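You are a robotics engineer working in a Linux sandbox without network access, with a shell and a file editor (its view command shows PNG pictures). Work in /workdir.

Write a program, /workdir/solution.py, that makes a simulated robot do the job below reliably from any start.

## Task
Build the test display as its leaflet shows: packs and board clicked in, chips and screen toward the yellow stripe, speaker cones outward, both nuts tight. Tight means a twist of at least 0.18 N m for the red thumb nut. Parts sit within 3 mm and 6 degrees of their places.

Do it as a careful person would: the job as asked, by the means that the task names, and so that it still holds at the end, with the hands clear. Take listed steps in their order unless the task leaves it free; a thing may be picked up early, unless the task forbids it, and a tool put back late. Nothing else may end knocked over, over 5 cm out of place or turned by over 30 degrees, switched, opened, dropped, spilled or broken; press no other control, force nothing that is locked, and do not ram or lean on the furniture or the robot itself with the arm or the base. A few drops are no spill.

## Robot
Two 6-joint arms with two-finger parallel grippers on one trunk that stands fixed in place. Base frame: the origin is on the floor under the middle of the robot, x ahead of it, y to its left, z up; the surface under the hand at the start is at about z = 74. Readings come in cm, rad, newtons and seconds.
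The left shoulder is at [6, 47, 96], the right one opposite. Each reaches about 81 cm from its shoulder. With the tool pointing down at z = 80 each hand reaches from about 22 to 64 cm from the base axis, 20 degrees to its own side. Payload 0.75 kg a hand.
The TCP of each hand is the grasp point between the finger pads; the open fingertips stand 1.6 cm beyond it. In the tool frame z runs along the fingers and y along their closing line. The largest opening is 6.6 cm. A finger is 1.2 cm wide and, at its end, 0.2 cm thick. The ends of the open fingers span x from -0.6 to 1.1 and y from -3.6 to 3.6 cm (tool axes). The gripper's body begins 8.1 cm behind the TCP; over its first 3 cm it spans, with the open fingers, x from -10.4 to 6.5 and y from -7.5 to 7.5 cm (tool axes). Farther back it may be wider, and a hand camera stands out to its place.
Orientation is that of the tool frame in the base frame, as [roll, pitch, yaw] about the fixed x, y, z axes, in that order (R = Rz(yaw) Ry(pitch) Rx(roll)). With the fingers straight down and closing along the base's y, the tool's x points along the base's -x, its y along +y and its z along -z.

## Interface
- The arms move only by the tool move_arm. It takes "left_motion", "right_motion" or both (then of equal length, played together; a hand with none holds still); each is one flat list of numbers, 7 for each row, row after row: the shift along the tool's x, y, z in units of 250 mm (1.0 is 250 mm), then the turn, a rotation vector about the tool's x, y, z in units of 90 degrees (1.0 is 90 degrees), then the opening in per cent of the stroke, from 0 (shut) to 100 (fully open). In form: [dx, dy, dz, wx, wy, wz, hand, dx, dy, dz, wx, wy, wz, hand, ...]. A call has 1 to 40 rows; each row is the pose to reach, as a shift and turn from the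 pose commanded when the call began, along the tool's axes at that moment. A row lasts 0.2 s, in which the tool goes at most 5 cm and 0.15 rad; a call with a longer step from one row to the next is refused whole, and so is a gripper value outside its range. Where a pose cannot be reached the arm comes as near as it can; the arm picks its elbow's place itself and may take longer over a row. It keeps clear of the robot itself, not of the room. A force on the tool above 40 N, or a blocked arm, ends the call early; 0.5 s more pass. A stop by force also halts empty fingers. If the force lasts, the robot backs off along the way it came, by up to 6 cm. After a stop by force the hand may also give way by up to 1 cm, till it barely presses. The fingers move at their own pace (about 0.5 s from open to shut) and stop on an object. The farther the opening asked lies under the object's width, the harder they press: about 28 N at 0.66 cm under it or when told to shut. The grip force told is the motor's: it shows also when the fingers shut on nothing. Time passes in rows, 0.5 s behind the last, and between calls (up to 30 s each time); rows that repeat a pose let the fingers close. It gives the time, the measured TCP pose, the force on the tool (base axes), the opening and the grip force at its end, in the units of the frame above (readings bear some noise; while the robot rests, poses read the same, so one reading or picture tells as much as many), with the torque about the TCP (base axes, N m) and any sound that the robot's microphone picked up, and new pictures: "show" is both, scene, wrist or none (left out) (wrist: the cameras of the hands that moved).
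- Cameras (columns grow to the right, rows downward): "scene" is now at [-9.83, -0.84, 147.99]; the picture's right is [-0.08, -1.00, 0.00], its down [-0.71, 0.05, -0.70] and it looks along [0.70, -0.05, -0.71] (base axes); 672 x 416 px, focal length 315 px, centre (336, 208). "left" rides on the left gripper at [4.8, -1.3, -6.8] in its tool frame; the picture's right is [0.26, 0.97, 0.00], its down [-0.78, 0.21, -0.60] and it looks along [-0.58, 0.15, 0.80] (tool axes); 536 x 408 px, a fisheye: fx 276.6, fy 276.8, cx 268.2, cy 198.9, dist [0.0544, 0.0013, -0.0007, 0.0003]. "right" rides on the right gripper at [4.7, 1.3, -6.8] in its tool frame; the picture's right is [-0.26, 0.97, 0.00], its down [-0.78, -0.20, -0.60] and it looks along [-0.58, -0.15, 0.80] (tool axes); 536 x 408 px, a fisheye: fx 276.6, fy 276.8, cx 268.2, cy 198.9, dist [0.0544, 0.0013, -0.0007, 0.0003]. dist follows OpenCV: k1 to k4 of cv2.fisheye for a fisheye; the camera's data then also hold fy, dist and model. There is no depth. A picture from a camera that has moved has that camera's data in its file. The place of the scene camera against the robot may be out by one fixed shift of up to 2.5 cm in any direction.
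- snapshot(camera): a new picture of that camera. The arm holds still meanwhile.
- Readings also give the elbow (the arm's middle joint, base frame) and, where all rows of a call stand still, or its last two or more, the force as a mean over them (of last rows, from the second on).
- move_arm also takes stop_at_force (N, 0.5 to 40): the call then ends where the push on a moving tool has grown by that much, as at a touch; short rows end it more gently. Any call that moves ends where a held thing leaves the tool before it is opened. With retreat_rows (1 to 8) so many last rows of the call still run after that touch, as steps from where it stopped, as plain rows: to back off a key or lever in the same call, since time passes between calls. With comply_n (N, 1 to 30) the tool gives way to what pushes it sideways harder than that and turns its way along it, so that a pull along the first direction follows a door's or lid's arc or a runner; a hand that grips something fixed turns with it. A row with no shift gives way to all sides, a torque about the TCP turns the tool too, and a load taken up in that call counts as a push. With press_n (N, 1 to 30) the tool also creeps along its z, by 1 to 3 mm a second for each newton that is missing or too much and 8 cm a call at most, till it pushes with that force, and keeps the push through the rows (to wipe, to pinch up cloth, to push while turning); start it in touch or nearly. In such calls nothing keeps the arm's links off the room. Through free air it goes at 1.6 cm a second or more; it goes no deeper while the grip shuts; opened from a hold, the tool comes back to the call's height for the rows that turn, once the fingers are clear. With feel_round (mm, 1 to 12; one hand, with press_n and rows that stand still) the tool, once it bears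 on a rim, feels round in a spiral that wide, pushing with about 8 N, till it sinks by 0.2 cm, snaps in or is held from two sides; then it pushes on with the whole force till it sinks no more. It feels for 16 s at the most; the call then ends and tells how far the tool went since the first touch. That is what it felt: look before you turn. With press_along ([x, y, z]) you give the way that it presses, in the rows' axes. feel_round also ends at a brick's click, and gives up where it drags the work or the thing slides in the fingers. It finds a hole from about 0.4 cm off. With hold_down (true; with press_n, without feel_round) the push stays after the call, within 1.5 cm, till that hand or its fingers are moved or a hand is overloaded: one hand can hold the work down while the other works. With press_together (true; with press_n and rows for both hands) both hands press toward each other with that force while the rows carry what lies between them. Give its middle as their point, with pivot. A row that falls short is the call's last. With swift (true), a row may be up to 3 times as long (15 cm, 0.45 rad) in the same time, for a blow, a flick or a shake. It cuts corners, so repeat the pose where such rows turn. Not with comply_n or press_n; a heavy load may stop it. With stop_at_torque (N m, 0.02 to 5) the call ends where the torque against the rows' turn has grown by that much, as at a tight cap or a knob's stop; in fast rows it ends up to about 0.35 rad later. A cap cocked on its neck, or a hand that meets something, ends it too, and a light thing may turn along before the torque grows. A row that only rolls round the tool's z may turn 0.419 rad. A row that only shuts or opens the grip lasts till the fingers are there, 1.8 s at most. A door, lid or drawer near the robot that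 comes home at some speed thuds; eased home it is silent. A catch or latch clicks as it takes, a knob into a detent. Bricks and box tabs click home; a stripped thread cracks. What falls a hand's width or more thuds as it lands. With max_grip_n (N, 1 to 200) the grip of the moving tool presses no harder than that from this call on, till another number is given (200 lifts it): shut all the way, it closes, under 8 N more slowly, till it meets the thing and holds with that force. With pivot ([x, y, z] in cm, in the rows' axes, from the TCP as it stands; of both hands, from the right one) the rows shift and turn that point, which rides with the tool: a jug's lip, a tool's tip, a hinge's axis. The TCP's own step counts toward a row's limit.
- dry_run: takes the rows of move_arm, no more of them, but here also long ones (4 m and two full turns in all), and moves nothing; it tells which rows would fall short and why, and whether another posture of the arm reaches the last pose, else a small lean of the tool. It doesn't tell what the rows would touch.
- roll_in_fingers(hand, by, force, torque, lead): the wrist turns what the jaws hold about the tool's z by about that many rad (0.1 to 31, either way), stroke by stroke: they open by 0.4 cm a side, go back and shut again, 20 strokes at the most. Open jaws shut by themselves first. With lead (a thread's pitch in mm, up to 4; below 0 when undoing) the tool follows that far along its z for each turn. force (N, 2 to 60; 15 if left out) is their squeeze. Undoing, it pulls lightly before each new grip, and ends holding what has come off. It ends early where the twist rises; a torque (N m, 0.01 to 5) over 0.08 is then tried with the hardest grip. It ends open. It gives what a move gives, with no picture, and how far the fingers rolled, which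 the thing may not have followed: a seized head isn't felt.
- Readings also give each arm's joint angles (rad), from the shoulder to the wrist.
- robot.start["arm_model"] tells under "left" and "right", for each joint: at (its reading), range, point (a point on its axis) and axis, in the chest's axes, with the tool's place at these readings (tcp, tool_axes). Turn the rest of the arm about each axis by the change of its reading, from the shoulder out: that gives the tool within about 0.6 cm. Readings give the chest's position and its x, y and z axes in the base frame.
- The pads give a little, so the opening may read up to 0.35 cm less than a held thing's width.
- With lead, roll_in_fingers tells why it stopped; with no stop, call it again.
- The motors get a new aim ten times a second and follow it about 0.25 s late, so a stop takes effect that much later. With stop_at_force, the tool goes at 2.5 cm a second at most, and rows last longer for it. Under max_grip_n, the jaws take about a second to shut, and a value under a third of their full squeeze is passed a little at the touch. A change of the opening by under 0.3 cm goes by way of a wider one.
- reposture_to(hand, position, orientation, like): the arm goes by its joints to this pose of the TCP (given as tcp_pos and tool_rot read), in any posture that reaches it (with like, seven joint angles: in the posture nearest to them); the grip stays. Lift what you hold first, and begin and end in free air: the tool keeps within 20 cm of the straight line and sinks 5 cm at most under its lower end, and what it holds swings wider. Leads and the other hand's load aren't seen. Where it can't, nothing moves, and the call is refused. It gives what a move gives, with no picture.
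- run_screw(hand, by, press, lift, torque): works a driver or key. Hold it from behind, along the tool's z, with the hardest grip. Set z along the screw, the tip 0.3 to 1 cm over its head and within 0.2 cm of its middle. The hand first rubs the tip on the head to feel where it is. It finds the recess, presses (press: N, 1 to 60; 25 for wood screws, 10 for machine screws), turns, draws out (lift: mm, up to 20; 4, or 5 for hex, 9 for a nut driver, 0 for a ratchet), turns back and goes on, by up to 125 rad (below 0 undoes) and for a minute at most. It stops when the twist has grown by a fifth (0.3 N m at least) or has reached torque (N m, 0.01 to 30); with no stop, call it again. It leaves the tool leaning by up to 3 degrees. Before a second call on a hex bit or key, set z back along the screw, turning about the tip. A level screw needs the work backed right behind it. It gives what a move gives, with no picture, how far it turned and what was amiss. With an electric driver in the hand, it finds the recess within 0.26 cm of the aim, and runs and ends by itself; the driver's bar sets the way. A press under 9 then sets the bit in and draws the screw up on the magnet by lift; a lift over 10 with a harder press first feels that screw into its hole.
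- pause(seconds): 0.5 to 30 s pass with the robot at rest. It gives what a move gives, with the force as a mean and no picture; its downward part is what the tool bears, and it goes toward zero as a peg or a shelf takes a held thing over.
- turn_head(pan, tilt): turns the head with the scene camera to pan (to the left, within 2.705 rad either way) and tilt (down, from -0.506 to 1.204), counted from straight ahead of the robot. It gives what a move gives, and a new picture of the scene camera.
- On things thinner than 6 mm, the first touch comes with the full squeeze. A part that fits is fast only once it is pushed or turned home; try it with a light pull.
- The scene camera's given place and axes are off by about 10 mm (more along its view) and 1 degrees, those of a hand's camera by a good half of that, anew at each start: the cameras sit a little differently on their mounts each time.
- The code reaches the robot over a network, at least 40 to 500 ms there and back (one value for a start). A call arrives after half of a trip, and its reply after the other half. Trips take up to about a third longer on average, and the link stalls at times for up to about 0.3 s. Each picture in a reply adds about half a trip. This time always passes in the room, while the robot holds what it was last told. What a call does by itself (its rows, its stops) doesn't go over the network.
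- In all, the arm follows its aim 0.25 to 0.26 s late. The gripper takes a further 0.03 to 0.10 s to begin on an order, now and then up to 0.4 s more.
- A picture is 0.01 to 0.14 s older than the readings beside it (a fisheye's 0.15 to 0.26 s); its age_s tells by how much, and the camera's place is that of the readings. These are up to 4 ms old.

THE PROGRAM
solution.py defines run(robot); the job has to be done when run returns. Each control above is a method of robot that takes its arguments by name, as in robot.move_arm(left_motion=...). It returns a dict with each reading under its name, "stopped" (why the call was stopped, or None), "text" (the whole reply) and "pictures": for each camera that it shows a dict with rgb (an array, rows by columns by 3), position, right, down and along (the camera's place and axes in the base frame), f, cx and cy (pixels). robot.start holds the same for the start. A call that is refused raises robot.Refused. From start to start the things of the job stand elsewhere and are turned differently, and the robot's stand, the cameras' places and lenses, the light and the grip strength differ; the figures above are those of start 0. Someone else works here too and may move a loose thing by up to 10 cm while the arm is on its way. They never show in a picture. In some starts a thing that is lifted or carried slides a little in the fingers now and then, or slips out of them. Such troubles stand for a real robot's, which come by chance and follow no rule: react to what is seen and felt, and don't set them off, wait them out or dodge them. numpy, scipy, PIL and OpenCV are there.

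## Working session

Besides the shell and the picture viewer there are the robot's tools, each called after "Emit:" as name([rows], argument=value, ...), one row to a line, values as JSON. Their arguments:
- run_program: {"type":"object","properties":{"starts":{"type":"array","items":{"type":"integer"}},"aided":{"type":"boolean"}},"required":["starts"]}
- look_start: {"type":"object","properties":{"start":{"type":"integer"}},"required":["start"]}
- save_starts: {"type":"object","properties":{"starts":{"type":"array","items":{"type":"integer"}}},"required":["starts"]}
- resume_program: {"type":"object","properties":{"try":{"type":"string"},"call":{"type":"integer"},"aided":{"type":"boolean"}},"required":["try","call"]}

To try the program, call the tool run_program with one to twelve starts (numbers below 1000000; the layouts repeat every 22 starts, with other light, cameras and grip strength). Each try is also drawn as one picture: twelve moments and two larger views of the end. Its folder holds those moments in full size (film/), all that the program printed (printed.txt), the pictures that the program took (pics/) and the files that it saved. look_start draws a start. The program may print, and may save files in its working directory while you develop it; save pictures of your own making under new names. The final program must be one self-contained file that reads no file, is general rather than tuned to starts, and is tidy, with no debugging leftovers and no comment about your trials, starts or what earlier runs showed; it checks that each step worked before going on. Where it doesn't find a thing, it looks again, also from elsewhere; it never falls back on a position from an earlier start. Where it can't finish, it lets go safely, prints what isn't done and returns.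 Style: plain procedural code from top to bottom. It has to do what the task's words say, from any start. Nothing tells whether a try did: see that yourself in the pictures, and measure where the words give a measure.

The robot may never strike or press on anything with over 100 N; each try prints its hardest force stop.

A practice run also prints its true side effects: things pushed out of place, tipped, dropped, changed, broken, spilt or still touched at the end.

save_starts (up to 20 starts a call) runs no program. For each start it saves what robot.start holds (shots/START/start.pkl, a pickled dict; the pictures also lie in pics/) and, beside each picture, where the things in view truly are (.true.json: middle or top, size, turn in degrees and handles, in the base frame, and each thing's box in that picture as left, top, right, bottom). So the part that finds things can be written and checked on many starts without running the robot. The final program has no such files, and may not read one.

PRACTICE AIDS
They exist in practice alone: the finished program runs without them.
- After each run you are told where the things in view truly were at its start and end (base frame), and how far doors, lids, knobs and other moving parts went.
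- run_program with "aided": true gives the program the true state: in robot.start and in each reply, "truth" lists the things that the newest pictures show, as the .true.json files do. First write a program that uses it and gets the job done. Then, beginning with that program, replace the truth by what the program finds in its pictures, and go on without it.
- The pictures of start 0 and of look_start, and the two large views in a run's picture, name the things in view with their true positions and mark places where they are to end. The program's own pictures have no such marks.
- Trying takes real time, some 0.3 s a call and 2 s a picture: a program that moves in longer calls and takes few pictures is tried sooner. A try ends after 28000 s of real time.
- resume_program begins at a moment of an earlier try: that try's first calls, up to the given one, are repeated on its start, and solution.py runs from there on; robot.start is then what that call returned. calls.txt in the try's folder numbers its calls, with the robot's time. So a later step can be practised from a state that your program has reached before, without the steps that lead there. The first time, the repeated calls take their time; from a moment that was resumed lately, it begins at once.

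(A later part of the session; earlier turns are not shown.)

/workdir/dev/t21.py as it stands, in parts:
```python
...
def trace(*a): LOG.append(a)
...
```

```bash
cd /workdir; cat src/h_plan.py; cut -c1-220 runs/012_start33/trace.txt | head -150
```

```text
# ----------------------------------------------------------------------------------------------
# Planning: which hand takes a part how, so that it can also put it in
# ----------------------------------------------------------------------------------------------
# ways: (turn of the tool about the part in degrees, width gripped); depth: of the fingertips under the top;
# asides: how far from the middle it may be held; turns: how many seatings look the same; draw: lift out of
# its holder; drop: way down into its seat; wiggle: degrees. For those that go in corner first, each along x
# and y: foot: half size; lean: degrees; inset: of the low corner as it dips in; pull: newtons that draw it
# into the seat's corner
def kind_of(ways, depth, asides, turns, draw, drop, wiggle, foot=None, lean=(0, 0), inset=(0, 0), pull=(0, 0)):
    return Record(ways=ways, depth=depth, asides=asides, turns=turns, draw=draw, drop=drop, wiggle=wiggle,
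                  foot=foot and np.array(foot), lean=np.array(lean), inset=np.array(inset), pull=np.array(pull))


def across(width):
    return [(90, width), (270, width)]


KINDS = {
    "pack": kind_of(across(2.0) + [(0, 3.8), (180, 3.8)], 2.8, [0], 2, 2.0, 0.5, 1.5, (1.0, 1.9), (9, 5), (0.22, 0.25), (1.2, 1.2)),
    "board": kind_of(across(0.12), 1.3, [0], 1, 2.2, 0.68, 1.5, (0.06, 2.95), (6, 4), (0.18, 0.25), (1.6, 0.8)),
    "post": kind_of([(a, 2.0) for a in range(0, 360, 90)], 2.8, [0], 4, 3.2, 10.4, 3.0),
    "speaker": kind_of(across(0.5), 1.6, [0, 0.9, -0.9], 1, 2.2, 8.0, 1.5, (0.26, 2.45), (9, 4), (0.18, 0.15), (1.3, 1.0)),
    "wall": kind_of(across(0.5), 1.5, [0, 2, -2], 2, 2.2, 8.0, 0.8, (0.26, 6.23), (9, 2), (0.18, 0.15), (1.3, 1.0)),
    "screen": kind_of(across(0.5), 1.6, [0, 2, -2], 1, 2.2, 8.0, 0.8, (0.26, 6.25), (9, 2), (0.18, 0.15), (1.3, 1.0)),
    "lid": kind_of(across(1.3), 1.4, [0, 1.2, -1.2, 2.4, -2.4], 2, 2.0, 1.9, 0.5),
    "nut": kind_of([(a, 2.6) for a in range(0, 360, 20)], 1.1, [0], 1, 2.0, 1.5, 0.0),
}
# in the leaflet's order: name, kind, place on the base, turn in degrees
SEATS = ([(f"{side} pack", "pack", (1.1, y, 1.2), 0) for side, y in (("left", 2.6), ("right", -2.6))]
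         + [("driver board", "board", (-1.4, 0, 1.7), 0)]
         + [(f"{'back' if x > 0 else 'front'} {'left' if y > 0 else 'right'} post", "post", (x, y, 1.2), 0) for x, y in RODS]
         + [("right speaker", "speaker", (0, -6.8, 1.7), 90), ("left speaker", "speaker", (0, 6.8, 1.7), -90),
            ("back wall", "wall", (3, 0, 1.7), 0), ("screen", "screen", (-3, 0, 1.7), 0), ("lid", "lid", (0, 0, 9.7), 0),
            ("front left nut", "nut", (-3, 6.8, 10.1), 0), ("back right nut", "nut", (3, -6.8, 10.1), 0)])
TILTS = np.array([0, 7, -7, 14, -14, 21, -21, 28, -28, 35, -35, 42, -42, 50, -50, 58, -58, 75, -75, 90, -90])
TIPPED_GRIPS = {"pack": [(0, 0, 1.0), (0, 0, 1.6), (0, 0, -1.4), (0, 0, -3.2)], "nut": [(0, 0, 0.3)]}
HOP = 4.0  # the cost of setting a part down and taking it anew


def tool_pose(point, yaw, tilt):
    """The tool with its pads at the point, pointing down but for a tilt about its closing line."""
    return pose(point, rot(EZ * yaw) @ rot(EY * -tilt) @ DOWN) @ pose(-PAD)


def corner_pose(kind, corner, depth, inward, leaning, twist=0.0):
    """A part's pose in its seat's frame, leaning on a low corner that lies so deep under the seat's rim."""
    foot, (about_y, about_x) = np.r_[kind.foot * corner, 0], kind.lean * corner * leaning
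    place = foot + np.r_[-kind.inset * corner * inward, kind.drop - depth]
    return pose(place, rot(np.array([-about_x, about_y, twist]) * DEG)) @ pose(-foot)


def hover_pose(kind, corner):
    return shift(z=kind.drop + 0.5) if kind.foot is None else corner_pose(kind, corner, -0.5, 1, 1)


def corner_for(job, arm, stop):
    """The seat's corner that lies toward the arm's shoulder, or toward the only post that guides the part."""
    T = job.base.T @ stop.place
    corner = np.where((SHOULDER[arm.name] - T[:3, 3]) @ T[:3, :2] > 0, 1.0, -1.0)
    return np.array([corner[0], stop.guide or corner[1]])


def grips_of(part):
    """The ways to hold a part: the tool's pose in the part's frame, and as it is before the jaws turn the part square."""
    kind, tipped, grips = KINDS[part.name], lean(part.T) > 12 * DEG, []
    twists = (0, 8, -8, 16, -16, 24, -24) if part.name == "lid" else (0,)
    shifts = [(0, aside, 0) for aside in kind.asides] + TIPPED_GRIPS.get(part.name, []) * int(tipped)
    for (yaw, width), tilt, off, twist in itertools.product(kind.ways, TILTS, shifts, twists):
        point = np.array([0, 0, part.shape.high[2] - kind.depth + 0.55]) + off
        if abs(tilt) <= 50 or tipped:
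            grips.append(Record(T=tool_pose(point, yaw * DEG, tilt * DEG), width=width, tilt=tilt, odd=off[2] != 0,
                                loose=tool_pose(point, (yaw + twist) * DEG, tilt * DEG),
                                cost=0.3 * (width > 3) + norm(off) / 1.5 + (twist / 10) ** 2))
    return grips


def stop_at(job, T, rise, seat=False, cost=0.0, short=0.0, guide=0):
    """A place for a part: rise is its way up from there, short how far above it the hand lets go."""
    return Record(place=inv(job.base.T) @ T, rise=rise, seat=seat, cost=cost, short=short, guide=guide)


def seats_at(job, name, point, yaw, guide=0):
    kind = KINDS[name]
    shorts = (0, 0.6, 1.2) if kind.drop > 5 and kind.foot is not None else (0,)
    turns = np.arange(kind.turns) * 2 * np.pi / kind.turns
    return [stop_at(job, job.base.T @ pose(point, rot(EZ * (yaw * DEG + a))), kind.drop + 1, True, short * 3 + 3 * abs(guide), short, guide)
            for a in turns for short in shorts]


def stations_for(job, part, label=None):
    """Where a part can wait for another grip: a speaker in the posts' free slots, what stands well on the bare table."""
    stops = []
    if part.name == "speaker":
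        for other, name, point, yaw in SEATS:
            if name == "speaker" and other not in job.seated:
                stops += seats_at(job, name, point, yaw + 180) + seats_at(job, name, point, yaw) * (other != label)
        stops += [stop for side in (1, -1) for stop in seats_at(job, "speaker", (-3, side * 3.8, 1.7), 0, side)]
    if part.name in ("pack", "post", "nut"):
        tips = [0, -np.sign(part.T[2, 0]) * 90] if part.name == "pack" and lean(part.T) > 55 * DEG else [0]
        for spot, yaw, tip in itertools.product(job.spots, range(0, 360, 20), tips):
            R = rot(EZ * yaw * DEG) @ rot(EY * tip * DEG)
            height = -((part.shape.outline - part.shape.middle) @ R[2]).min()
            stops.append(stop_at(job, pose(np.r_[spot[:2], TABLE_TOP + height], R) @ pose(-part.shape.middle), 2.0))
    return stops


def effort(job, arm, part, stop, grips, first):
    """How awkward each grip is for the arm at a stop."""
    T, tools = job.base.T @ stop.place, np.array([grip.loose if first else grip.T for grip in grips])
    poses = [shift(z=stop.short) @ T, shift(z=stop.rise) @ T]
    if stop.seat:
        poses.append(shift(z=1.5) @ T @ hover_pose(KINDS[part.name], corner_for(job, arm, stop)))
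    slope = np.arccos(np.clip(-(T @ tools)[:, 2, 2], -1, 1)) / DEG
    askew = (np.abs((T @ tools)[:, 2, 1]) > 0.6) | (np.array([grip.odd for grip in grips]) & stop.seat)
    ease = (2.5 if part.name == "nut" else 25) if stop.seat else 40
    return np.max([strain(arm, P @ tools) for P in poses], 0) + np.where(askew, np.inf, (slope / ease) ** 2)


def cheapest_route(table, tolls, goals):
    """The best chain of (from, grip, to) from stop 0 to one of the last stops, in three moves at the most."""
    spent, chains, best = np.r_[0, np.full(len(table) - 1, np.inf)], [[]] * len(table), (np.inf, None)
    for hop in range(3):
        taking = spent[:, None] + table
        putting = taking.min(0) + tolls + table
        grips, sources = putting.argmin(1), taking.argmin(0)
        spent, chains = putting.min(1) + HOP, [chains[sources[g]] + [(sources[g], g, k)] for k, g in enumerate(grips)]
        last = len(table) - goals + spent[-goals:].argmin()
        best = min(best, (spent[last], chains[last]), key=lambda b: b[0])
        spent[0] = spent[-goals:] = np.inf
    return best


def crowding(job, part, stop, arm, tool, width):
    """The cost of the tightest spot for the opened hand at a stop; what the part rests on only has to be cleared."""
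    T = shift(z=stop.short) @ job.base.T @ stop.place
    hand = hand_thing(arm, T @ tool, width + (0.4 if stop.seat else 0.7))
    over = apply(hand.T, hand.shape.outline)[:, 2].min() - apply(T, part.shape.outline)[:, 2].min()
    hand.T = shift(z=np.clip(0.7 - over, 0, 0.4)) @ hand.T
    room = min(room_for(job, hand, [part], 0.7), over + 0.3 * (over > 0.1))
    return np.inf if room < 0.08 else ((0.7 - room) / 0.25) ** 2


def is_free(job, part, stop):
    return stop.seat or room_for(job, thing(part.name, part.shape, shift(z=1.3) @ job.base.T @ stop.place), [part], 1.5) > 1.2


def plan(job, part, stations, goals):
    """The first move of the easiest way to bring a part to one of the goals, or None."""
    kind, grips = KINDS[part.name], grips_of(part)
    start = stop_at(job, part.T, kind.drop + 2.5 if part.home is job.base else kind.draw)
    stops, options = [start, *stations, *goals], list(itertools.product(job.arms.values(), grips))
    table = np.array([np.concatenate([effort(job, arm, part, stop, grips, stop is start) for arm in job.arms.values()])
                      + (stop.cost if stop is start or is_free(job, part, stop) else np.inf) for stop in stops])
    tolls, checked, best = np.array([grip.cost for _, grip in options]), set(), (np.inf, None)
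    for patience in itertools.count(0.0, 0.05):
        hope, route = cheapest_route(table, tolls, len(goals))
        if best[0] <= hope + patience:
            break
        for k, g in {(k, g) for source, g, target in route for k in (source, target)} - checked:
            arm, grip = options[g]
            table[k, g] += crowding(job, part, stops[k], arm, grip.T if k else grip.loose, grip.width)
            checked.add((k, g))
        best = min(best, (sum(table[a, g] + tolls[g] + table[b, g] + HOP for a, g, b in route), route), key=lambda b: b[0])
    cost, route = best
    if route is None:
        return None
    trace("plan", part.name, cost, [(options[g][0].name, int(options[g][1].tilt), options[g][1].width, round(options[g][1].cost, 1), stops[k].short) for _, g, k in route])
    arm, grip = options[route[0][1]]
    return Record(part=part, arm=arm, grip=grip, start=start, goal=stops[route[0][2]], last=len(route) == 1, cost=cost)


def next_move(job, label, name, point, yaw):
    """The next move toward filling a seat; where no part can be gripped, one that clears a neighbour out of the way."""
    def best_move():
        moves = [plan(job, part, stations_for(job, part, label), seats_at(job, name, point, yaw)) for part in parts]
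        return min(filter(None, moves), key=lambda move: move.cost, default=None)

    things = job.things
    loose = [t for t in things if t.name in KINDS and not among(t, job.seated.values())]
    parts = [t for t in loose if t.name == name]
    move = best_move()
    for other in [t for t in loose if t.name in ("nut", "post") and any(0 < norm(middle(t) - middle(p)) < 12 for p in parts)]:
        if move:
            break
        job.things = [t for t in things if t is not other]
        helps = best_move()
        job.things = things
        if helps:
            stations = stations_for(job, other)
            for stop in stations:
                stop.cost = -norm(stop.place[:2, 3] - helps.goal.place[:2, 3]) / 2
            move = plan(job, other, [], stations)
            move = move and Record(**{**vars(move), "last": False})
    return move
3 7s scene base 0.79 [37.9 -5.84] 0.00
3 7s scene rack 0.64 [43.9 16.2] -4.86
3 7s scene tray 0.64 [47.1 -25.5] 1.70
3 7s scene lid 0.73 [54.7 -7.87] 8.57
3 7s spots [27.3 -17.8 74.0 27.3 -13.8 74.0 27.3 -9.84 74.0 27.3 -5.84 74.0 27.3 -1.84 74.0 27.3 2.16 74.0 27.3 6.16 74.0]
5 21s mount left 0.93 172.75 [-0.19 -0.33 -3.58 0.36 0.27 -0.23]
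5 21s measure base left 0.84 1191 [-29.6 28.0 -2.75 1.50 2.03 -0.45] 
7 25s mount left 0.86 172.75 [0.02 -0.03 -0.05 0.04 0.06 -0.05]
7 25s measure base left 0.82 1062 [-2.15 1.41 -0.26 -0.04 0.43 -0.04] 
9 29s measure base left 0.81 1334 [0.28 0.51 -1.29 -0.02 0.23 0.20] 
11 33s measure base left 0.82 1251 [-1.08 0.33 -0.52 0.01 0.26 -0.24] 
14 41s mount right 0.89 195.50 [-2.05 -5.68 2.33 -0.33 -0.33 -0.08]
14 41s measure base right 0.82 1205 [-14.6 17.8 8.23 0.81 -1.41 1.92] 
16 45s mount right 0.84 195.50 [0.03 0.01 -0.02 0.05 -0.03 0.02]
16 45s measure base right 0.82 1068 [0.67 -0.97 -1.37 0.29 -0.30 0.07] 
18 48s measure base right 0.79 1344 [-1.22 0.32 -0.10 0.08 -0.23 0.04] 
20 52s measure base right 0.82 1349 [0.45 0.14 -0.09 0.03 0.23 0.14] 
22 55s measure tray right 0.59 585 [-2.88 2.26 -1.42 -0.07 -0.01 -0.53] 
24 58s measure lid right 0.68 274 [-2.86 -2.73 -0.70 0.02 -0.25 -0.55] 
27 65s measure rack left 0.71 1035 [0.29 -4.48 -1.16 0.05 0.18 -0.07] 
36 81s loose pack 0.56 72.87 [43.3 -20.7 77.5] 2.14 -179.85
36 81s loose pack 0.55 69.41 [43.4 -27.9 77.7] 3.77 -179.66
36 81s loose nut 1.02 23.69 [39.0 -29.8 75.2] 8.10 -152.01
36 81s loose nut 1.02 21.05 [33.9 -22.4 75.1] 2.58 -68.52
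36 81s SURVEY True [('base', '[36.8 -4.82 79.8]', 0, 0), ('rack', '[42.5 16.8 74.7]', -5, 0), ('tray', '[45.5 -24.5 74.5]', 1, 0), ('lid', '[53.1 -7.12 76.7]', 8, 0), ('pack', '[43.3 -20.7 77.3]', -180, 0), ('pack', '[43
36 81s CHECKPOINT surveyed real 118 cpu 23 rss ['191792']
36 81s plan pack 4.07 [('right', 0, 2.0, 0.0, 0)]
36 81s plan pack 4.09 [('right', 0, 2.0, 0.0, 0)]
36 81s MOVE left pack pack right 0 True
38 96s measure pack right 0.82 194 [0.03 0.24 3.38 0.38 -0.83 1.68] 
40 100s measure pack right 0.75 176 [-2.30 -2.82 2.50 -1.85 -0.21 -0.45] 
41 102s settle 0 [0.23 0.61 -0.89] [-0.19 0.05 0.21]
42 104s settle 0 [-0.13 -0.19 0.22] [-0.00 0.04 0.30]
43 106s gripped 1.92 [0.01 0.33 -0.23 -0.21 -0.06 -0.19]
44 107s lifted 1.92
47 118s settle 0 [0.27 0.67 0.58] [0.26 -0.27 -0.06]
49 118s measure base left 0.73 879 [-0.03 0.39 -0.17 0.22 0.21 0.02] 
49 118s measure base right 0.72 662 [-0.27 -0.18 -0.52 0.17 0.18 0.12] 
49 118s measure pack left 0.81 91 [-0.05 0.59 1.41 0.57 -0.07 0.08] 
49 118s hover 0 [0.05 -0.28 1.11] grip [-0.70 -0.02 -1.33 0.02 -0.53 0.00]
49 118s settle 0 [0.22 -0.18 -1.11] [-0.26 -0.15 -0.11]
49 118s hovering [-1.98 -2.68 6.11] [5.25 -8.85 0.08] 1.92
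50 120s touched [-2.72 -1.81 -2.16] [4.83 -8.94 -0.01] 1.92
51 123s drawn [-1.02 0.06 -4.92] [4.53 -8.66 -0.04] 1.92
52 126s upright [-0.53 0.11 -3.93] [-0.04 0.20 -0.12] 1.92
53 129s heard: snap
53 129s sunk [-0.39 0.46 -5.15] [-0.17 0.31 -0.46] 1.92
54 130s pressed 8.00 [-0.30 0.35 -0.36] [-0.17 0.25 -0.41] 1.92 [-3.1, -3.1, 9.0] False
55 132s pressed 13.00 [-0.11 0.14 -0.47] [-0.05 0.25 -0.30] 1.92 [-3.1, -2.7, 15.2] False
56 133s pressed 18.00 [-0.01 -0.06 -0.47] [-0.05 0.25 -0.30] 1.92 [-4.5, -8.3, 20.3] False
57 134s pressed 24.00 [-0.03 -0.26 -0.60] [0.07 0.14 -0.19] 1.92 [4.7, 7.3, 29.6] False
58 136s ATTEMPT pack 0 False
59 137s heard: pop
60 138s settle 0 [0.75 0.03 0.30] [0.04 -0.00 -0.06]
62 138s measure base left 0.73 877 [0.11 -0.07 0.04 0.01 0.11 0.02] 
62 138s measure base right 0.73 657 [-0.29 -0.25 -0.17 0.20 0.16 0.18] 
62 138s measure pack left 0.77 88 [0.07 0.23 0.99 0.25 -0.15 0.01] 
62 138s hover 0 [0.69 -0.67 0.81] grip [-0.33 -0.03 -0.97 0.03 -0.25 0.00]
62 138s settle 0 [0.82 -0.60 -0.75] [-0.18 0.12 0.01]
63 140s settle 1 [0.82 -0.50 -1.05] [-0.18 0.12 0.01]
64 141s settle 2 [-1.08 0.71 -1.23] [-0.19 0.23 -0.04]
65 143s settle 3 [-0.75 0.10 -1.50] [-0.30 0.23 0.08]
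65 143s hovering [-2.95 -2.40 6.50] [5.29 -9.23 -0.09] 1.92
66 144s touched [-1.14 -1.42 -2.17] [4.72 -8.96 0.07] 1.92
67 147s drawn [0.02 -0.24 -3.16] [4.21 -8.68 0.25] 1.92
68 150s upright [0.66 -0.05 -2.85] [-0.21 0.12 0.20] 1.92
69 153s heard: snap
69 153s sunk [0.20 -0.17 -4.09] [-0.08 0.19 0.77] 1.92
70 155s pressed 8.00 [0.55 -0.40 0.75] [-0.08 0.19 0.77] 1.92 [-5.8, -10.6, 9.5] False
71 156s pressed 13.00 [0.55 -0.45 0.65] [-0.02 0.19 0.77] 1.92 [3.9, 5.4, 17.0] False
72 157s pressed 18.00 [0.55 -0.45 0.65] [-0.02 0.19 0.77] 1.92 [0.4, -0.3, 20.6] False
73 159s pressed 24.00 [0.55 -0.55 0.55] [-0.02 0.19 0.77] 1.92 [1.9, 2.1, 28.5] False
74 160s ATTEMPT pack 1 False
75 162s heard: pop
76 163s settle 0 [1.65 -1.18 -0.59] [-0.08 -0.22 0.01]
78 163s measure base left 0.72 881 [-0.35 -0.08 -0.05 -0.00 0.13 0.09] 
78 163s measure base right 0.73 657 [-0.40 -0.19 0.27 0.15 0.11 0.06] 
78 163s measure pack left 0.77 87 [0.22 0.03 -0.18 0.17 -0.12 0.03] 
78 163s hover 0 [1.00 -1.55 0.17] grip [-0.05 -0.02 0.13 0.03 -0.17 -0.00]
78 163s settle 0 [1.03 -1.53 -0.15] [-0.22 -0.13 0.08]
79 165s settle 1 [-0.24 1.16 -0.14] [0.06 -0.01 0.09]
80 166s settle 2 [-0.23 1.61 -0.56] [0.12 -0.00 0.09]
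81 167s settle 3 [-0.14 -0.26 -0.94] [-0.18 0.16 -0.30]
81 167s hovering [-2.34 -2.76 5.94] [5.22 -9.14 0.29] 1.92
82 169s touched [-2.77 -4.86 -2.06] [5.45 -9.17 -0.21] 1.92
83 172s drawn [-0.16 -0.44 -4.32] [4.33 -8.80 -0.32] 1.92
84 174s heard: snap
84 174s upright [-0.03 -0.24 -4.66] [-0.05 0.02 -0.05] 1.92
85 178s sunk [-0.03 -0.26 -4.66] [-0.17 0.19 -0.16] 1.92
86 179s pressed 8.00 [0.02 -0.24 0.25] [-0.17 0.19 -0.16] 1.92 [-6.7, -10.5, 11.0] False
87 180s pressed 13.00 [0.02 -0.34 0.15] [-0.17 0.19 -0.16] 1.92 [-5.8, -9.3, 17.3] False
88 182s pressed 18.00 [0.01 -0.54 0.12] [0.07 0.08 -0.05] 1.92 [-4.4, -6.0, 23.7] False
89 183s pressed 24.00 [0.01 -0.75 0.01] [0.18 0.09 -0.05] 1.92 [3.7, 6.5, 30.9] False
90 184s ATTEMPT pack 2 False
91 186s heard: pop
92 187s settle 0 [0.31 -0.19 0.30] [0.16 -0.11 0.13]
94 187s measure base left 0.72 880 [0.20 0.15 0.09 -0.02 0.10 -0.08] 
94 187s measure base right 0.71 671 [-0.44 -0.08 -0.18 0.15 0.10 0.12] 
94 187s measure pack left 0.77 86 [0.12 -0.01 0.36 -0.03 -0.16 0.01] 
94 187s hover 0 [0.24 -0.24 0.25] grip [-0.05 -0.03 -0.37 0.03 0.00 -0.01]
94 187s settle 0 [0.28 -0.22 -0.22] [0.19 -0.01 0.13]
94 187s hovering [-1.92 -2.72 5.22] [4.81 -8.99 -0.12] 1.92
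95 190s touched [-2.58 -3.79 -0.43] [5.22 -9.18 0.51] 1.92
96 192s drawn [0.00 -0.30 -3.47] [4.55 -8.93 0.28] 1.92
97 195s upright [0.44 0.06 -3.16] [0.18 -0.25 0.35] 1.92
98 198s sunk [-0.06 -0.33 -3.18] [0.12 -0.02 0.13] 1.92
99 200s heard: snap
99 200s pressed 8.00 [0.48 -0.25 0.97] [0.12 -0.02 0.13] 1.92 [-1.8, -3.2, 8.6] True
100 201s ATTEMPT pack 3 True
103 205s measure base left 0.73 861 [-0.12 0.03 0.12 0.04 0.06 0.03] 
103 205s measure pack left 0.86 105 [7.06 -1.96 -2.07 -0.24 -1.62 -0.67] 
104 205s measure base right 0.64 752 [0.15 -0.66 -0.21 -0.00 -0.01 -0.02] 
104 205s measure pack right 0.77 128 [-2.63 0.54 0.15 -0.24 -0.32 0.39] 
104 205s RELEASED True [0.68 -0.43 -0.28 -0.23 -1.62 0.24] base [36.8 -4.75] 0.04
104 205s CHECKPOINT left pack real 312 cpu 26 rss ['191792']
104 205s plan pack 4.09 [('right', 0, 2.0, 0.0, 0)]
104 205s MOVE right pack pack right 0 True
107 215s measure pack right 0.80 186 [-1.39 0.77 -2.53 -0.32 -1.23 1.19] 
109 220s measure pack right 0.64 148 [0.95 -2.19 -0.92 -1.35 -0.25 -0.30] 
110 221s settle 0 [0.15 0.97 -0.41] [0.08 -0.03 0.11]
111 223s settle 0 [0.27 -0.10 -0.71] [0.17 0.01 0.20]
112 225s gripped 1.92 [0.05 -0.04 0.21 -0.12 -0.17 -0.09]
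113 226s lifted 1.92
116 237s settle 0 [0.29 0.27 0.83] [0.32 -0.07 -0.24]
118 237s measure base left 0.75 960 [-0.47 -0.20 -0.32 -0.07 0.28 0.04] 
118 237s measure base right 0.70 885 [-0.94 0.21 0.02 0.15 -0.01 -0.02] 
118 237s measure pack left 0.77 95 [0.22 0.76 0.65 1.22 -0.14 0.11] 
118 237s hover 0 [-0.54 -0.37 -0.55] grip [-0.81 -0.03 -0.65 0.03 -1.12 0.01]
118 237s settle 0 [-0.62 -0.42 0.42] [-0.68 -0.02 -0.40]
118 237s hovering [-2.82 -2.92 4.58] [5.72 -8.96 0.35] 1.92
119 240s touched [-2.97 -2.35 -1.57] [5.25 -8.84 -0.25] 1.92
120 242s drawn [-0.91 -0.07 -4.08] [4.53 -8.58 -0.35] 1.92
121 245s heard: snap
121 245s upright [0.49 0.10 -3.84] [-0.04 0.17 -0.25] 1.92
122 248s sunk [0.62 -0.01 -3.94] [0.08 0.35 -0.13] 1.92
123 250s pressed 8.00 [0.58 0.01 1.02] [0.08 0.35 -0.13] 1.92 [-7.0, -9.4, 9.6] False
124 251s pressed 13.00 [0.57 -0.09 0.92] [0.08 0.35 -0.13] 1.92 [-2.5, -3.6, 16.9] False
125 253s pressed 18.00 [0.58 -0.20 0.91] [0.19 0.35 -0.14] 1.92 [0.7, 1.6, 24.0] False
126 254s pressed 24.00 [0.57 -0.30 0.81] [0.19 0.35 -0.14] 1.92 [-0.1, 0.1, 30.8] False
127 255s ATTEMPT pack 0 False
128 257s heard: pop
129 258s settle 0 [0.31 -0.21 0.56] [0.22 -0.11 0.14]
131 258s measure base left 0.75 944 [0.14 0.38 0.06 -0.07 0.12 0.02] 
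131 258s measure base right 0.70 874 [-0.48 -0.50 0.08 0.07 -0.09 -0.14] 
131 258s measure pack left 0.77 105 [0.35 0.22 0.18 0.34 -0.13 0.02] 
131 258s hover 0 [0.07 -0.65 -0.48] grip [-0.30 -0.03 -0.27 0.03 -0.32 0.00]
131 258s settle 0 [-0.00 -0.69 0.42] [-0.04 -0.10 0.03]
131 258s hovering [-2.20 -3.19 4.58] [5.04 -8.90 -0.04] 1.92
132 260s touched [-1.46 -3.37 -0.46] [5.38 -9.02 -0.04] 1.92
133 263s drawn [0.46 -0.34 -3.23] [4.63 -8.63 0.04] 1.92
```

```bash
cd /workdir; cat > tr.sh <<'E'
#!/bin/bash
# tr.sh RUN [from] [to]
awk -v a=${2:-0} -v b=${3:-99999} '$1>=a && $1<=b' runs/$1/trace.txt | grep -v -E " settle | measure .*\] $| mount | pressed | spots | scene " | cut -c1-${W:-170}
E
chmod +x tr.sh; ./tr.sh 012_start33 133 | grep -v -E "touched|drawn|hover |upright" | head -90
```

```text
135 269s heard: snap
135 269s sunk [0.66 -0.21 -3.81] [0.26 0.28 -0.30] 1.92
140 276s ATTEMPT pack 1 False
141 278s heard: pop
144 279s hovering [-2.66 -2.35 5.32] [4.91 -8.94 0.02] 1.92
147 287s heard: snap
148 290s sunk [0.36 0.19 -3.93] [0.10 0.03 -0.03] 1.92
153 297s ATTEMPT pack 2 False
154 299s heard: pop
158 302s hovering [-2.63 -2.47 4.18] [5.01 -9.05 -0.00] 1.92
162 312s heard: snap
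162 312s sunk [0.13 0.37 -3.96] [0.03 0.18 0.18] 1.92
167 319s ATTEMPT pack 3 False
168 321s heard: pop
172 324s hovering [-1.54 -2.49 5.75] [4.90 -8.98 -0.29] 1.92
176 334s heard: snap
176 334s sunk [0.28 0.28 -4.18] [0.06 0.09 -0.26] 1.92
181 342s ATTEMPT pack 4 False
182 343s heard: pop
185 344s hovering [-2.58 -2.62 4.76] [5.17 -9.07 0.05] 1.92
189 356s heard: snap
189 356s sunk [-0.08 0.31 -4.34] [0.18 0.09 0.37] 1.92
194 362s ATTEMPT pack 5 False
195 364s heard: pop
195 364s TROUBLE the pack does not go in
201 379s set down [-1.44 -1.25 2.69] [0.04 -0.29 0.43]
203 383s FIND AGAIN pack
211 397s loose pack 0.53 77.15 [43.4 -27.9 77.5] 2.75 -179.32
211 397s plan pack 4.09 [('right', 0, 2.0, 0.0, 0)]
211 397s MOVE right pack pack right 0 True
218 415s gripped 1.92 [-0.32 0.34 -0.04 -0.01 -0.17 0.20]
219 416s lifted 1.92
226 430s hovering [-2.09 -2.46 4.42] [5.32 -9.07 -0.47] 1.92
230 441s heard: snap
230 441s sunk [0.08 -0.29 -3.78] [0.24 0.11 0.37] 1.92
235 448s ATTEMPT pack 0 False
236 449s heard: pop
240 453s hovering [-2.26 -2.05 5.27] [4.65 -9.05 0.46] 1.92
243 460s heard: snap
244 463s sunk [0.17 -0.47 -3.76] [0.17 0.07 -0.15] 1.92
249 470s ATTEMPT pack 1 False
250 472s heard: pop
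253 473s hovering [-2.18 -1.82 4.64] [4.64 -8.84 -0.09] 1.92
257 484s heard: snap
257 484s sunk [0.09 0.02 -4.15] [0.16 -0.09 -0.13] 1.92
262 491s ATTEMPT pack 2 False
263 492s heard: pop
269 498s hovering [-2.59 -3.53 5.52] [5.16 -9.34 0.35] 1.92
272 506s heard: snap
273 509s sunk [0.58 0.13 -4.04] [-0.11 0.20 -0.09] 1.92
278 516s ATTEMPT pack 3 False
279 517s heard: pop
283 520s hovering [-1.97 -2.34 5.33] [5.10 -9.32 -0.10] 1.92
286 528s heard: snap
287 531s sunk [-0.01 0.19 -4.23] [-0.10 0.10 0.08] 1.92
292 538s ATTEMPT pack 4 False
293 539s heard: pop
296 540s hovering [-2.55 -2.12 5.75] [4.51 -9.14 0.23] 1.92
299 549s heard: snap
300 552s sunk [0.03 -0.31 -4.00] [0.17 -0.10 -0.17] 1.92
305 559s ATTEMPT pack 5 False
306 560s heard: pop
306 560s TROUBLE the pack does not go in
312 575s set down [-4.27 -3.91 9.14] [0.72 -0.93 0.13]
314 580s FIND AGAIN pack
322 595s loose pack 0.54 78.61 [43.4 -27.8 77.6] 2.75 2.27
322 595s plan pack 4.09 [('right', 0, 2.0, 0.0, 0)]
322 595s MOVE right pack pack right 0 True
329 614s gripped 1.92 [1.28 -0.24 1.10 0.15 0.29 0.48]
330 615s lifted 1.92
335 626s hovering [-2.22 -1.72 7.85] [5.70 -8.96 -0.09] 1.92
338 634s heard: snap
339 638s sunk [0.28 -0.28 -3.95] [-0.04 0.32 0.13] 1.92
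344 644s ATTEMPT pack 0 False
345 646s heard: pop
348 647s hovering [-2.76 -2.22 5.76] [4.44 -8.77 0.07] 1.92
351 655s heard: snap
352 658s sunk [-0.15 0.03 -4.05] [0.18 -0.24 -0.07] 1.92
357 666s ATTEMPT pack 1 False
358 667s heard: pop
362 670s hovering [-2.23 -2.73 5.49] [4.65 -9.34 0.27] 1.92
365 678s heard: snap
366 681s sunk [0.23 0.15 -4.21] [-0.10 0.27 0.11] 1.92
371 688s ATTEMPT pack 2 False
372 689s heard: pop
376 692s hovering [-2.28 -2.42 5.59] [4.70 -9.03 0.35] 1.92
380 703s heard: snap
380 703s sunk [0.30 0.39 -4.05] [0.01 0.01 -0.27] 1.92
385 710s ATTEMPT pack 3 False
386 711s heard: pop
```

```bash
cd /workdir; ./tr.sh 012_start36 | grep -v -E "hover " | head -150
```

```text
36 79s loose pack 0.75 101.95 [44.7 -17.0 77.6] 41.18 -11.84
36 79s loose pack 0.66 67.88 [41.1 -10.4 77.7] 5.70 177.93
36 79s loose nut 0.99 22.66 [33.8 -17.5 75.3] 2.63 -55.06
36 79s loose nut 0.96 23.30 [33.4 -12.6 75.2] 4.50 -56.16
36 79s SURVEY True [('base', '[36.1 6.47 79.8]', 1, 0), ('rack', '[42.1 26.0 74.7]', -2, 0), ('tray', '[43.1 -14.3 74.5]', -1, 0), ('lid', '[51.3 4.55 76.7]', 176, 0), ('
36 79s CHECKPOINT surveyed real 134 cpu 24 rss ['191640']
36 79s plan pack 8.93 [('right', 21, 3.8, 0.3, 0.0), ('left', 0, 2.0, 0.0, 0)]
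36 79s plan pack 5.66 [('right', 21, 2.0, 0.0, 0)]
36 79s MOVE left pack pack right 21 True
44 102s gripped 1.94 [-0.09 0.63 0.41 -0.10 -0.02 0.10]
45 104s lifted 1.94
51 115s hovering [-1.67 -2.96 3.24] [5.01 -8.70 -0.16] 1.94
52 117s touched [-2.34 -0.69 -2.69] [5.29 -8.84 -0.12] 1.94
53 120s drawn [-1.09 0.61 -4.91] [4.87 -8.35 0.00] 1.94
54 123s heard: snap
54 123s upright [-0.08 0.52 -4.70] [0.38 -0.32 0.13] 1.94
55 126s sunk [0.01 0.73 -4.72] [-0.26 -0.13 -0.05] 1.94
60 133s ATTEMPT pack 0 False
62 135s STOPPED stopped in row 2 (right hand): the force on the tool passed its limit at 40 N (the readings are from after the stop); the commanded pose is now the measur
62 135s heard: pop
62 135s TROUBLE the right arm was stopped: stopped in row 2 (right hand): the force on the tool passed its limit at 40 N (the readings are from after the stop); the comma
70 152s set down [-1.33 -0.95 4.16] [0.56 -0.13 0.05]
72 156s FIND AGAIN pack
80 170s loose pack 0.63 68.84 [41.3 -10.3 77.6] 6.06 178.38
80 170s plan pack 8.93 [('right', 21, 3.8, 0.3, 0.0), ('left', 0, 2.0, 0.0, 0)]
80 170s plan pack 5.61 [('right', 21, 2.0, 0.0, 0)]
80 170s MOVE left pack pack right 21 True
87 185s gripped 1.94 [-0.50 0.90 0.23 -0.17 0.14 0.04]
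88 186s lifted 1.94
96 200s hovering [-1.62 -2.17 4.96] [5.24 -8.80 0.10] 1.94
97 202s touched [-1.03 -3.93 -1.00] [5.46 -9.06 0.47] 1.94
98 205s drawn [-1.08 1.00 -4.67] [4.50 -8.31 -0.18] 1.94
99 208s upright [-0.77 1.48 -3.58] [-0.03 -0.10 -0.02] 1.94
100 211s heard: snap
100 211s sunk [-0.32 0.85 -4.53] [-0.25 -0.37 0.18] 1.94
105 218s ATTEMPT pack 0 False
106 220s heard: pop
111 224s hovering [-1.59 -2.05 4.89] [4.82 -8.82 0.19] 1.94
112 226s touched [-0.67 -1.41 -1.88] [5.11 -8.83 0.05] 1.94
113 228s drawn [-0.73 0.54 -3.71] [4.83 -8.29 -0.06] 1.94
114 231s upright [0.24 1.05 -2.60] [0.02 0.18 0.04] 1.94
115 234s heard: snap
115 234s sunk [-0.31 0.87 -3.65] [-0.13 -0.11 0.40] 1.94
120 241s ATTEMPT pack 1 False
121 243s heard: pop
125 246s hovering [-1.48 -2.59 5.86] [5.37 -8.31 -0.22] 1.94
126 248s touched [-2.16 -5.12 -1.96] [5.75 -9.14 0.14] 1.94
127 250s drawn [-0.39 -3.89 -2.99] [5.46 -8.69 -0.32] 1.94
128 253s upright [0.17 -2.56 0.48] [0.50 -0.13 -0.51] 1.94
129 256s sunk [-0.99 -4.20 0.33] [0.48 -0.41 -0.06] 1.94
129 256s ATTEMPT pack 2 False
134 261s hovering [-2.49 -2.22 5.83] [5.11 -8.98 -0.10] 1.94
135 263s touched [-0.95 -2.05 -0.64] [5.12 -8.74 -0.11] 1.94
136 265s drawn [-0.67 0.41 -3.60] [4.98 -8.30 -0.03] 1.94
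137 268s upright [0.03 1.07 -2.93] [0.02 0.06 -0.09] 1.94
138 272s sunk [0.00 1.22 -3.03] [0.03 -0.22 0.08] 1.94
139 273s heard: snap
140 274s ATTEMPT pack 3 True
144 278s RELEASED True [0.12 0.08 0.20 0.99 -0.05 -0.54] base [35.8 5.70] 1.38
144 278s CHECKPOINT left pack real 447 cpu 31 rss ['191640']
144 278s plan pack 8.92 [('right', 21, 3.8, 0.3, 0.0), ('left', 0, 2.0, 0.0, 0)]
144 278s MOVE right pack pack right 21 False
155 299s gripped 3.74 [0.25 -1.25 0.69 -0.03 -0.02 0.13]
156 301s lifted 3.74
166 318s set down [-0.81 1.00 0.16] [0.10 0.07 0.37]
170 322s RELEASED True [-1.10 0.24 -0.93 0.80 -0.51 0.29] base [35.8 5.66] 1.10
170 322s plan pack 4.04 [('left', 0, 2.0, 0.0, 0)]
170 322s MOVE right pack pack left 0 True
178 340s gripped 1.94 [0.01 -1.38 -0.56 0.06 -0.27 -0.16]
179 341s lifted 1.94
184 352s hovering [-2.59 -1.86 7.36] [-4.81 -8.78 -0.33] 1.94
185 355s touched [-2.47 -2.08 -2.19] [-4.47 -9.32 0.03] 1.94
186 358s drawn [-1.86 -1.90 -2.37] [-4.41 -9.21 0.08] 1.94
187 360s upright [-1.04 -1.31 0.42] [-0.51 -0.44 -0.08] 1.94
188 364s sunk [-1.86 -2.01 0.35] [-0.28 -0.45 -0.04] 1.94
188 364s ATTEMPT pack 0 False
193 368s hovering [-1.34 -2.43 5.17] [-4.43 -8.94 -0.17] 1.94
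194 370s touched [-3.05 -1.41 -0.82] [-4.82 -8.96 0.36] 1.94
195 372s drawn [-0.59 0.18 -3.01] [-4.27 -8.98 0.04] 1.94
196 375s upright [-0.21 0.19 -3.26] [-0.21 0.01 0.05] 1.94
197 378s heard: snap
197 378s sunk [-0.26 0.18 -4.49] [-0.11 0.12 0.17] 1.94
202 385s ATTEMPT pack 1 False
203 387s heard: pop
209 392s hovering [-2.02 -1.71 6.17] [-5.14 -9.23 -0.02] 1.94
210 394s touched [-2.76 -4.43 -1.38] [-4.98 -9.11 -0.05] 1.94
211 397s drawn [-0.39 -2.37 -3.14] [-4.48 -8.72 0.25] 1.94
212 400s upright [-0.04 -1.70 -0.14] [-0.19 0.19 -0.06] 1.94
213 403s sunk [-0.65 -3.18 -0.39] [-0.59 0.06 -0.03] 1.94
213 403s ATTEMPT pack 2 False
217 405s hovering [-2.08 -3.14 7.06] [-4.97 -8.94 -0.10] 1.94
218 408s touched [-4.12 -2.20 -1.93] [-4.69 -9.42 -0.15] 1.94
219 410s drawn [-2.26 -1.16 -2.39] [-4.42 -9.27 -0.46] 1.94
220 414s upright [0.14 0.07 -3.11] [-0.17 -0.44 0.04] 1.94
221 417s heard: snap
221 417s sunk [-0.18 -0.31 -3.68] [0.20 0.12 0.55] 1.94
226 424s ATTEMPT pack 3 False
227 425s heard: pop
230 426s hovering [-2.93 -2.35 6.40] [-4.29 -9.38 -0.03] 1.94
231 429s touched [-1.12 -2.03 -2.37] [-5.18 -9.08 0.11] 1.94
232 432s drawn [-0.39 0.38 -3.30] [-4.62 -8.72 0.13] 1.94
233 434s upright [0.26 0.70 -3.16] [-0.51 0.06 -0.03] 1.94
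234 438s heard: snap
234 438s sunk [-0.13 0.04 -3.82] [-0.10 0.25 -0.27] 1.94
239 445s ATTEMPT pack 4 False
240 446s heard: pop
247 453s hovering [-2.74 -3.96 6.66] [-5.08 -9.34 -0.14] 1.94
248 454s touched [-2.46 -2.41 -2.24] [-4.69 -9.21 0.06] 1.94
249 457s drawn [-0.61 -1.23 -2.57] [-4.31 -8.79 -0.09] 1.94
250 460s heard: snap
250 460s upright [-0.15 0.10 -4.01] [0.10 -0.04 0.01] 1.94
251 463s sunk [-0.08 0.07 -4.04] [0.04 0.13 0.01] 1.94
256 470s ATTEMPT pack 5 False
257 472s heard: pop
257 472s TROUBLE the pack does not go in
263 487s set down [0.31 1.45 -0.59] [0.34 0.30 0.15]
265 491s FIND AGAIN pack
273 503s loose pack 0.60 72.56 [25.3 10.7 77.3] 0.16 60.88
273 503s plan pack 4.04 [('left', 0, 2.0, 0.0, 0)]
273 503s MOVE right pack pack left 0 True
282 521s gripped 1.94 [0.04 -1.09 -0.02 0.05 0.06 0.12]
283 522s lifted 1.94
288 533s hovering [-1.85 -1.98 3.85] [-5.76 -9.21 -0.40] 1.94
289 535s touched [-1.41 -1.59 -2.40] [-4.84 -9.12 -0.05] 1.94
290 538s drawn [-0.35 -0.17 -3.52] [-4.33 -9.10 -0.19] 1.94
291 541s upright [0.36 0.22 -3.55] [-0.18 -0.12 -0.20] 1.94
292 544s heard: snap
292 544s sunk [-0.28 0.50 -4.21] [0.04 -0.01 -0.01] 1.94
297 551s ATTEMPT pack 0 False
298 552s heard: pop
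302 556s hovering [-2.15 -2.99 4.42] [-4.95 -9.05 -0.12] 1.94
303 557s touched [-2.42 -3.08 -2.43] [-4.85 -9.02 -0.17] 1.94
304 560s drawn [-0.37 1.42 -4.10] [-4.05 -8.74 0.18] 1.94
305 563s upright [0.18 1.50 -3.38] [0.22 0.03 0.03] 1.94
306 566s heard: snap
306 566s sunk [-0.41 1.63 -4.56] [0.24 0.07 -0.55] 1.94
311 573s ATTEMPT pack 1 False
312 574s heard: pop
316 578s hovering [-1.84 -2.21 5.27] [-5.75 -9.22 -0.03] 1.94
317 580s touched [-2.64 -2.18 -0.32] [-5.29 -9.10 0.17] 1.94
318 582s drawn [-0.13 1.13 -4.22] [-4.36 -8.81 -0.18] 1.94
319 585s upright [-0.04 0.88 -3.47] [-0.14 0.26 0.22] 1.94
320 588s heard: snap
320 588s sunk [-0.52 1.52 -4.38] [0.00 0.19 -0.47] 1.94
325 595s ATTEMPT pack 2 False
326 597s heard: pop
330 600s hovering [-1.90 -1.99 5.69] [-5.40 -9.25 0.04] 1.94
331 602s touched [-1.75 -0.62 -2.61] [-4.56 -8.87 0.04] 1.94
332 604s drawn [-0.28 0.55 -3.87] [-4.17 -8.92 0.02] 1.94
333 607s upright [0.11 0.80 -3.41] [0.01 0.11 0.11] 1.94
```

```bash
cd /workdir; grep -n "MOVE driver" runs/012_start36/trace.txt runs/012_start22/trace.txt | head; n=$(grep "MOVE driver" runs/012_start36/trace.txt | head -1 | cut -d' ' -f1); ./tr.sh 012_start36 $n | head -120
```

```text
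runs/012_start36/trace.txt:404:355 640s MOVE driver board board left 0 True
runs/012_start22/trace.txt:991:852 1575s MOVE driver board board left 0 True
runs/012_start22/trace.txt:1108:950 1750s MOVE driver board board left 0 True
runs/012_start22/trace.txt:1119:965 1778s MOVE driver board board left 0 True
runs/012_start22/trace.txt:1128:976 1796s MOVE driver board board left 0 True
runs/012_start22/trace.txt:1135:983 1805s MOVE driver board board left 0 True
355 640s RELEASED True [0.20 0.37 0.27 0.48 -0.28 0.23] base [35.6 5.97] 0.53
355 640s CHECKPOINT right pack real 1036 cpu 43 rss ['191640']
355 640s plan board 4.43 [('left', 0, 0.12, 0.0, 0)]
355 640s MOVE driver board board left 0 True
365 660s gripped 0.04 [0.04 -0.42 -0.73 0.21 0.06 0.11]
366 662s lifted 0.04
371 673s hover 0 [0.54 0.18 -1.78] grip [0.12 -0.14 0.96 0.13 0.32 -0.01]
374 677s hovering [-1.86 -3.20 6.38] [-4.10 -6.23 -0.22] 0.04
375 679s touched [-2.52 -1.61 0.09] [-3.77 -5.81 0.00] 0.04
376 682s drawn [0.97 -0.62 -4.20] [-3.45 -5.31 0.34] 0.07
377 684s upright [0.73 0.19 -5.33] [0.01 0.39 0.29] 0.04
378 688s heard: snap
378 688s sunk [0.03 -0.13 -6.28] [0.08 0.35 0.00] 0.04
383 695s ATTEMPT board 0 False
384 696s heard: pop
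387 697s hover 0 [0.10 -0.36 1.09] grip [0.09 -0.13 0.38 0.12 0.15 -0.01]
387 697s hovering [-1.78 -2.78 6.11] [-3.41 -5.61 -0.23] 0.04
388 700s touched [-3.17 -2.36 -0.38] [-4.21 -6.53 0.19] 0.04
389 703s drawn [0.32 -2.02 -1.27] [-4.07 -6.09 -0.25] 0.07
390 706s upright [1.22 0.08 -5.09] [-0.56 -0.26 0.35] 0.07
391 709s heard: snap
391 709s sunk [-0.23 -0.26 -7.33] [-0.49 -0.42 0.17] 0.07
396 716s ATTEMPT board 1 False
397 717s heard: pop
400 718s hover 0 [1.24 -1.23 -0.88] grip [0.33 -0.13 0.64 0.12 0.10 -0.02]
402 722s hovering [-1.81 -2.23 5.15] [-3.72 -5.93 0.15] 0.04
403 723s touched [-2.29 -3.02 0.09] [-3.85 -6.03 0.11] 0.04
404 726s drawn [1.57 -0.22 -4.30] [-3.36 -5.43 0.15] 0.07
405 729s upright [1.83 -0.23 -5.44] [0.17 0.24 0.37] 0.07
406 732s heard: snap
406 732s sunk [0.19 0.13 -8.01] [-0.10 0.05 -0.06] 0.07
411 739s ATTEMPT board 2 False
412 740s heard: pop
415 742s hover 0 [0.59 -2.51 1.76] grip [0.04 -0.12 -0.36 0.11 -0.30 -0.02]
416 743s hovering [-2.40 -2.53 7.11] [-4.00 -5.93 -0.21] 0.04
417 745s touched [-2.93 -1.90 -0.75] [-4.02 -6.16 0.24] 0.04
418 748s drawn [-0.49 -0.92 -1.29] [-3.57 -5.92 0.11] 0.07
419 751s upright [1.68 0.72 -5.50] [0.01 0.29 0.36] 0.07
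420 754s heard: snap
420 754s sunk [0.24 0.76 -7.42] [-0.03 0.15 -0.05] 0.07
425 761s ATTEMPT board 3 False
426 762s heard: pop
429 764s hover 0 [0.85 -1.20 0.12] grip [-0.12 -0.12 0.15 0.10 -0.14 -0.02]
431 767s hovering [-2.30 -2.84 5.52] [-3.91 -5.92 -0.21] 0.04
432 768s touched [-0.46 -0.96 -1.61] [-3.82 -5.89 -0.17] 0.04
433 771s drawn [1.75 0.59 -4.53] [-3.44 -5.49 0.07] 0.07
434 774s upright [1.99 0.83 -5.83] [-0.33 0.13 0.19] 0.07
435 777s heard: snap
435 777s sunk [0.46 0.14 -7.72] [-0.32 0.04 -0.10] 0.07
440 784s ATTEMPT board 4 False
441 786s heard: pop
444 787s measure base right 0.41 785 [-1.09 0.80 -0.08 0.03 0.20 -0.18] UNSEEN
444 787s hover 0 [1.08 -1.19 1.54] grip [0.00 -0.11 -0.45 0.10 -0.14 -0.02]
445 789s hovering [-1.72 -2.55 6.37] [-3.95 -5.53 -0.10] 0.04
446 790s touched [-1.72 -0.74 -0.92] [-3.79 -5.91 0.07] 0.04
447 793s drawn [-0.15 -1.35 -1.35] [-3.80 -5.79 -0.05] 0.07
448 796s upright [2.00 0.57 -5.22] [-0.29 0.14 0.39] 0.07
449 799s sunk [0.53 0.43 -6.22] [-0.27 0.19 -0.24] 0.04
450 801s heard: snap
451 802s ATTEMPT board 5 True
455 805s measure board left 0.30 212 [1.32 0.61 -1.04 -0.31 2.52 -1.02] UNSEEN
455 805s RELEASED True [0.07 0.03 0.50 0.27 1.23 0.09] base [35.3 6.30] -0.19
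455 805s CHECKPOINT driver board real 1306 cpu 48 rss ['191640']
455 805s plan post 8.09 [('right', 0, 2.0, 0.0, 0.0), ('left', 0, 2.0, 0.0, 0)]
455 805s plan post 8.07 [('right', 0, 2.0, 0.0, 0.0), ('left', 0, 2.0, 0.0, 0)]
455 805s plan post 8.36 [('right', 14, 2.0, 0.0, 0.0), ('left', 0, 2.0, 0.0, 0)]
455 805s plan post 8.11 [('right', 0, 2.0, 0.0, 0.0), ('left', 0, 2.0, 0.0, 0)]
455 805s MOVE back left post post right 0 False
465 828s gripped 1.94 [-0.84 0.36 -0.56 -0.08 -0.28 0.00]
466 829s lifted 1.94
471 842s measure base left 0.38 477 [4.02 -1.85 2.82 0.11 -0.56 -0.06] UNSEEN
471 842s measure post left 0.27 87 [-0.04 -0.37 -1.15 -0.23 -0.04 -0.06] UNSEEN
473 842s measure base left 0.37 475 [3.96 -1.79 3.05 0.07 -0.59 -0.06] UNSEEN
473 842s measure post left 0.25 87 [0.35 -1.73 -0.54 -1.15 -0.20 -0.05] UNSEEN
476 846s measure post left 0.29 83 [-0.27 1.42 -1.61 0.92 0.20 -0.01] UNSEEN
476 846s TROUBLE the post is not seen in the hand
483 867s set down [10.3 1.35 11.8] [0.91 -1.91 -0.14]
485 871s heard: thud, thud
485 871s FIND AGAIN post
487 874s measure post right 0.13 73 [15.4 -3.93 0.11 -0.02 -0.03 -0.09] UNSEEN
489 877s measure post right 0.08 61 [-0.80 -5.86 -0.02 0.04 0.00 -1.24] UNSEEN
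491 881s measure post right 0.12 57 [-5.29 22.7 0.20 0.03 0.01 0.31] UNSEEN
495 892s plan post 8.11 [('right', 0, 2.0, 0.0, 0.0), ('left', 0, 2.0, 0.0, 0)]
495 892s plan post 8.07 [('right', 0, 2.0, 0.0, 0.0), ('left', 0, 2.0, 0.0, 0)]
495 892s plan post 8.38 [('right', 14, 2.0, 0.0, 0.0), ('left', 0, 2.0, 0.0, 0)]
495 892s plan post 8.13 [('right', 0, 2.0, 0.0, 0.0), ('left', 0, 2.0, 0.0, 0)]
495 892s MOVE back left post post right 0 False
497 895s measure post right 0.11 130 [3.68 5.45 0.42 0.01 0.28 0.48] UNSEEN
499 898s measure post right 0.08 115 [12.3 -3.90 0.25 -0.25 -1.53 -0.58] UNSEEN
499 898s TROUBLE the post is not where it was
500 903s FIND AGAIN post
502 905s measure post right 0.16 72 [18.0 -15.6 0.16 0.00 -0.01 6.82] UNSEEN
504 908s measure post right 0.17 67 [5.75 0.49 0.04 -0.03 -0.00 5.32] UNSEEN
506 913s measure post right 0.15 57 [-8.55 23.1 0.20 0.03 0.01 0.24] UNSEEN
510 923s plan post 8.10 [('right', 0, 2.0, 0.0, 0.0), ('left', 0, 2.0, 0.0, 0)]
510 923s plan post 8.07 [('right', 0, 2.0, 0.0, 0.0), ('left', 0, 2.0, 0.0, 0)]
510 923s plan post 8.38 [('right', 14, 2.0, 0.0, 0.0), ('left', 0, 2.0, 0.0, 0)]
510 923s plan post 8.12 [('right', 0, 2.0, 0.0, 0.0), ('left', 0, 2.0, 0.0, 0)]
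510 923s MOVE back left post post right 0 False
512 926s measure post right 0.12 129 [3.63 5.25 0.46 -0.00 0.72 -0.10] UNSEEN
514 928s measure post right 0.07 119 [-1.96 3.79 -0.01 -0.03 -0.53 1.38] UNSEEN
514 928s TROUBLE the post is not where it was
515 933s FIND AGAIN post
517 936s measure post right 0.13 76 [16.0 -15.6 0.04 0.01 0.00 1.17] UNSEEN
519 939s measure post right 0.10 63 [-3.20 -5.68 -0.05 0.05 0.00 -1.49] UNSEEN
521 943s measure post right 0.12 57 [-8.63 22.4 0.18 0.02 0.01 -2.37] UNSEEN
525 953s plan post 8.11 [('right', 0, 2.0, 0.0, 0.0), ('left', 0, 2.0, 0.0, 0)]
525 953s plan post 8.07 [('right', 0, 2.0, 0.0, 0.0), ('left', 0, 2.0, 0.0, 0)]
525 953s plan post 8.39 [('right', 14, 2.0, 0.0, 0.0), ('left', 0, 2.0, 0.0, 0)]
525 953s plan post 8.13 [('right', 7, 2.0, 0.0, 0.0), ('left', 0, 2.0, 0.0, 0)]
525 953s MOVE back left post post right 0 False
527 956s measure post right 0.12 130 [3.71 4.22 0.48 0.02 0.58 -0.05] UNSEEN
529 959s measure post right 0.09 114 [13.1 -5.10 -0.16 -0.31 -2.22 -0.42] UNSEEN
529 959s TROUBLE the post is not where it was
530 964s FIND AGAIN post
532 966s measure post right 0.11 73 [15.5 -3.61 0.15 -0.01 -0.02 -0.32] UNSEEN
534 969s measure post right 0.18 64 [8.45 -0.66 0.13 -0.03 -0.01 5.01] UNSEEN
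536 974s measure post right 0.14 57 [-7.81 21.6 0.16 0.02 0.01 -1.12] UNSEEN
540 984s plan post 8.12 [('right', 0, 2.0, 0.0, 0.0), ('left', 0, 2.0, 0.0, 0)]
540 984s plan post 8.07 [('right', 0, 2.0, 0.0, 0.0), ('left', 0, 2.0, 0.0, 0)]
```

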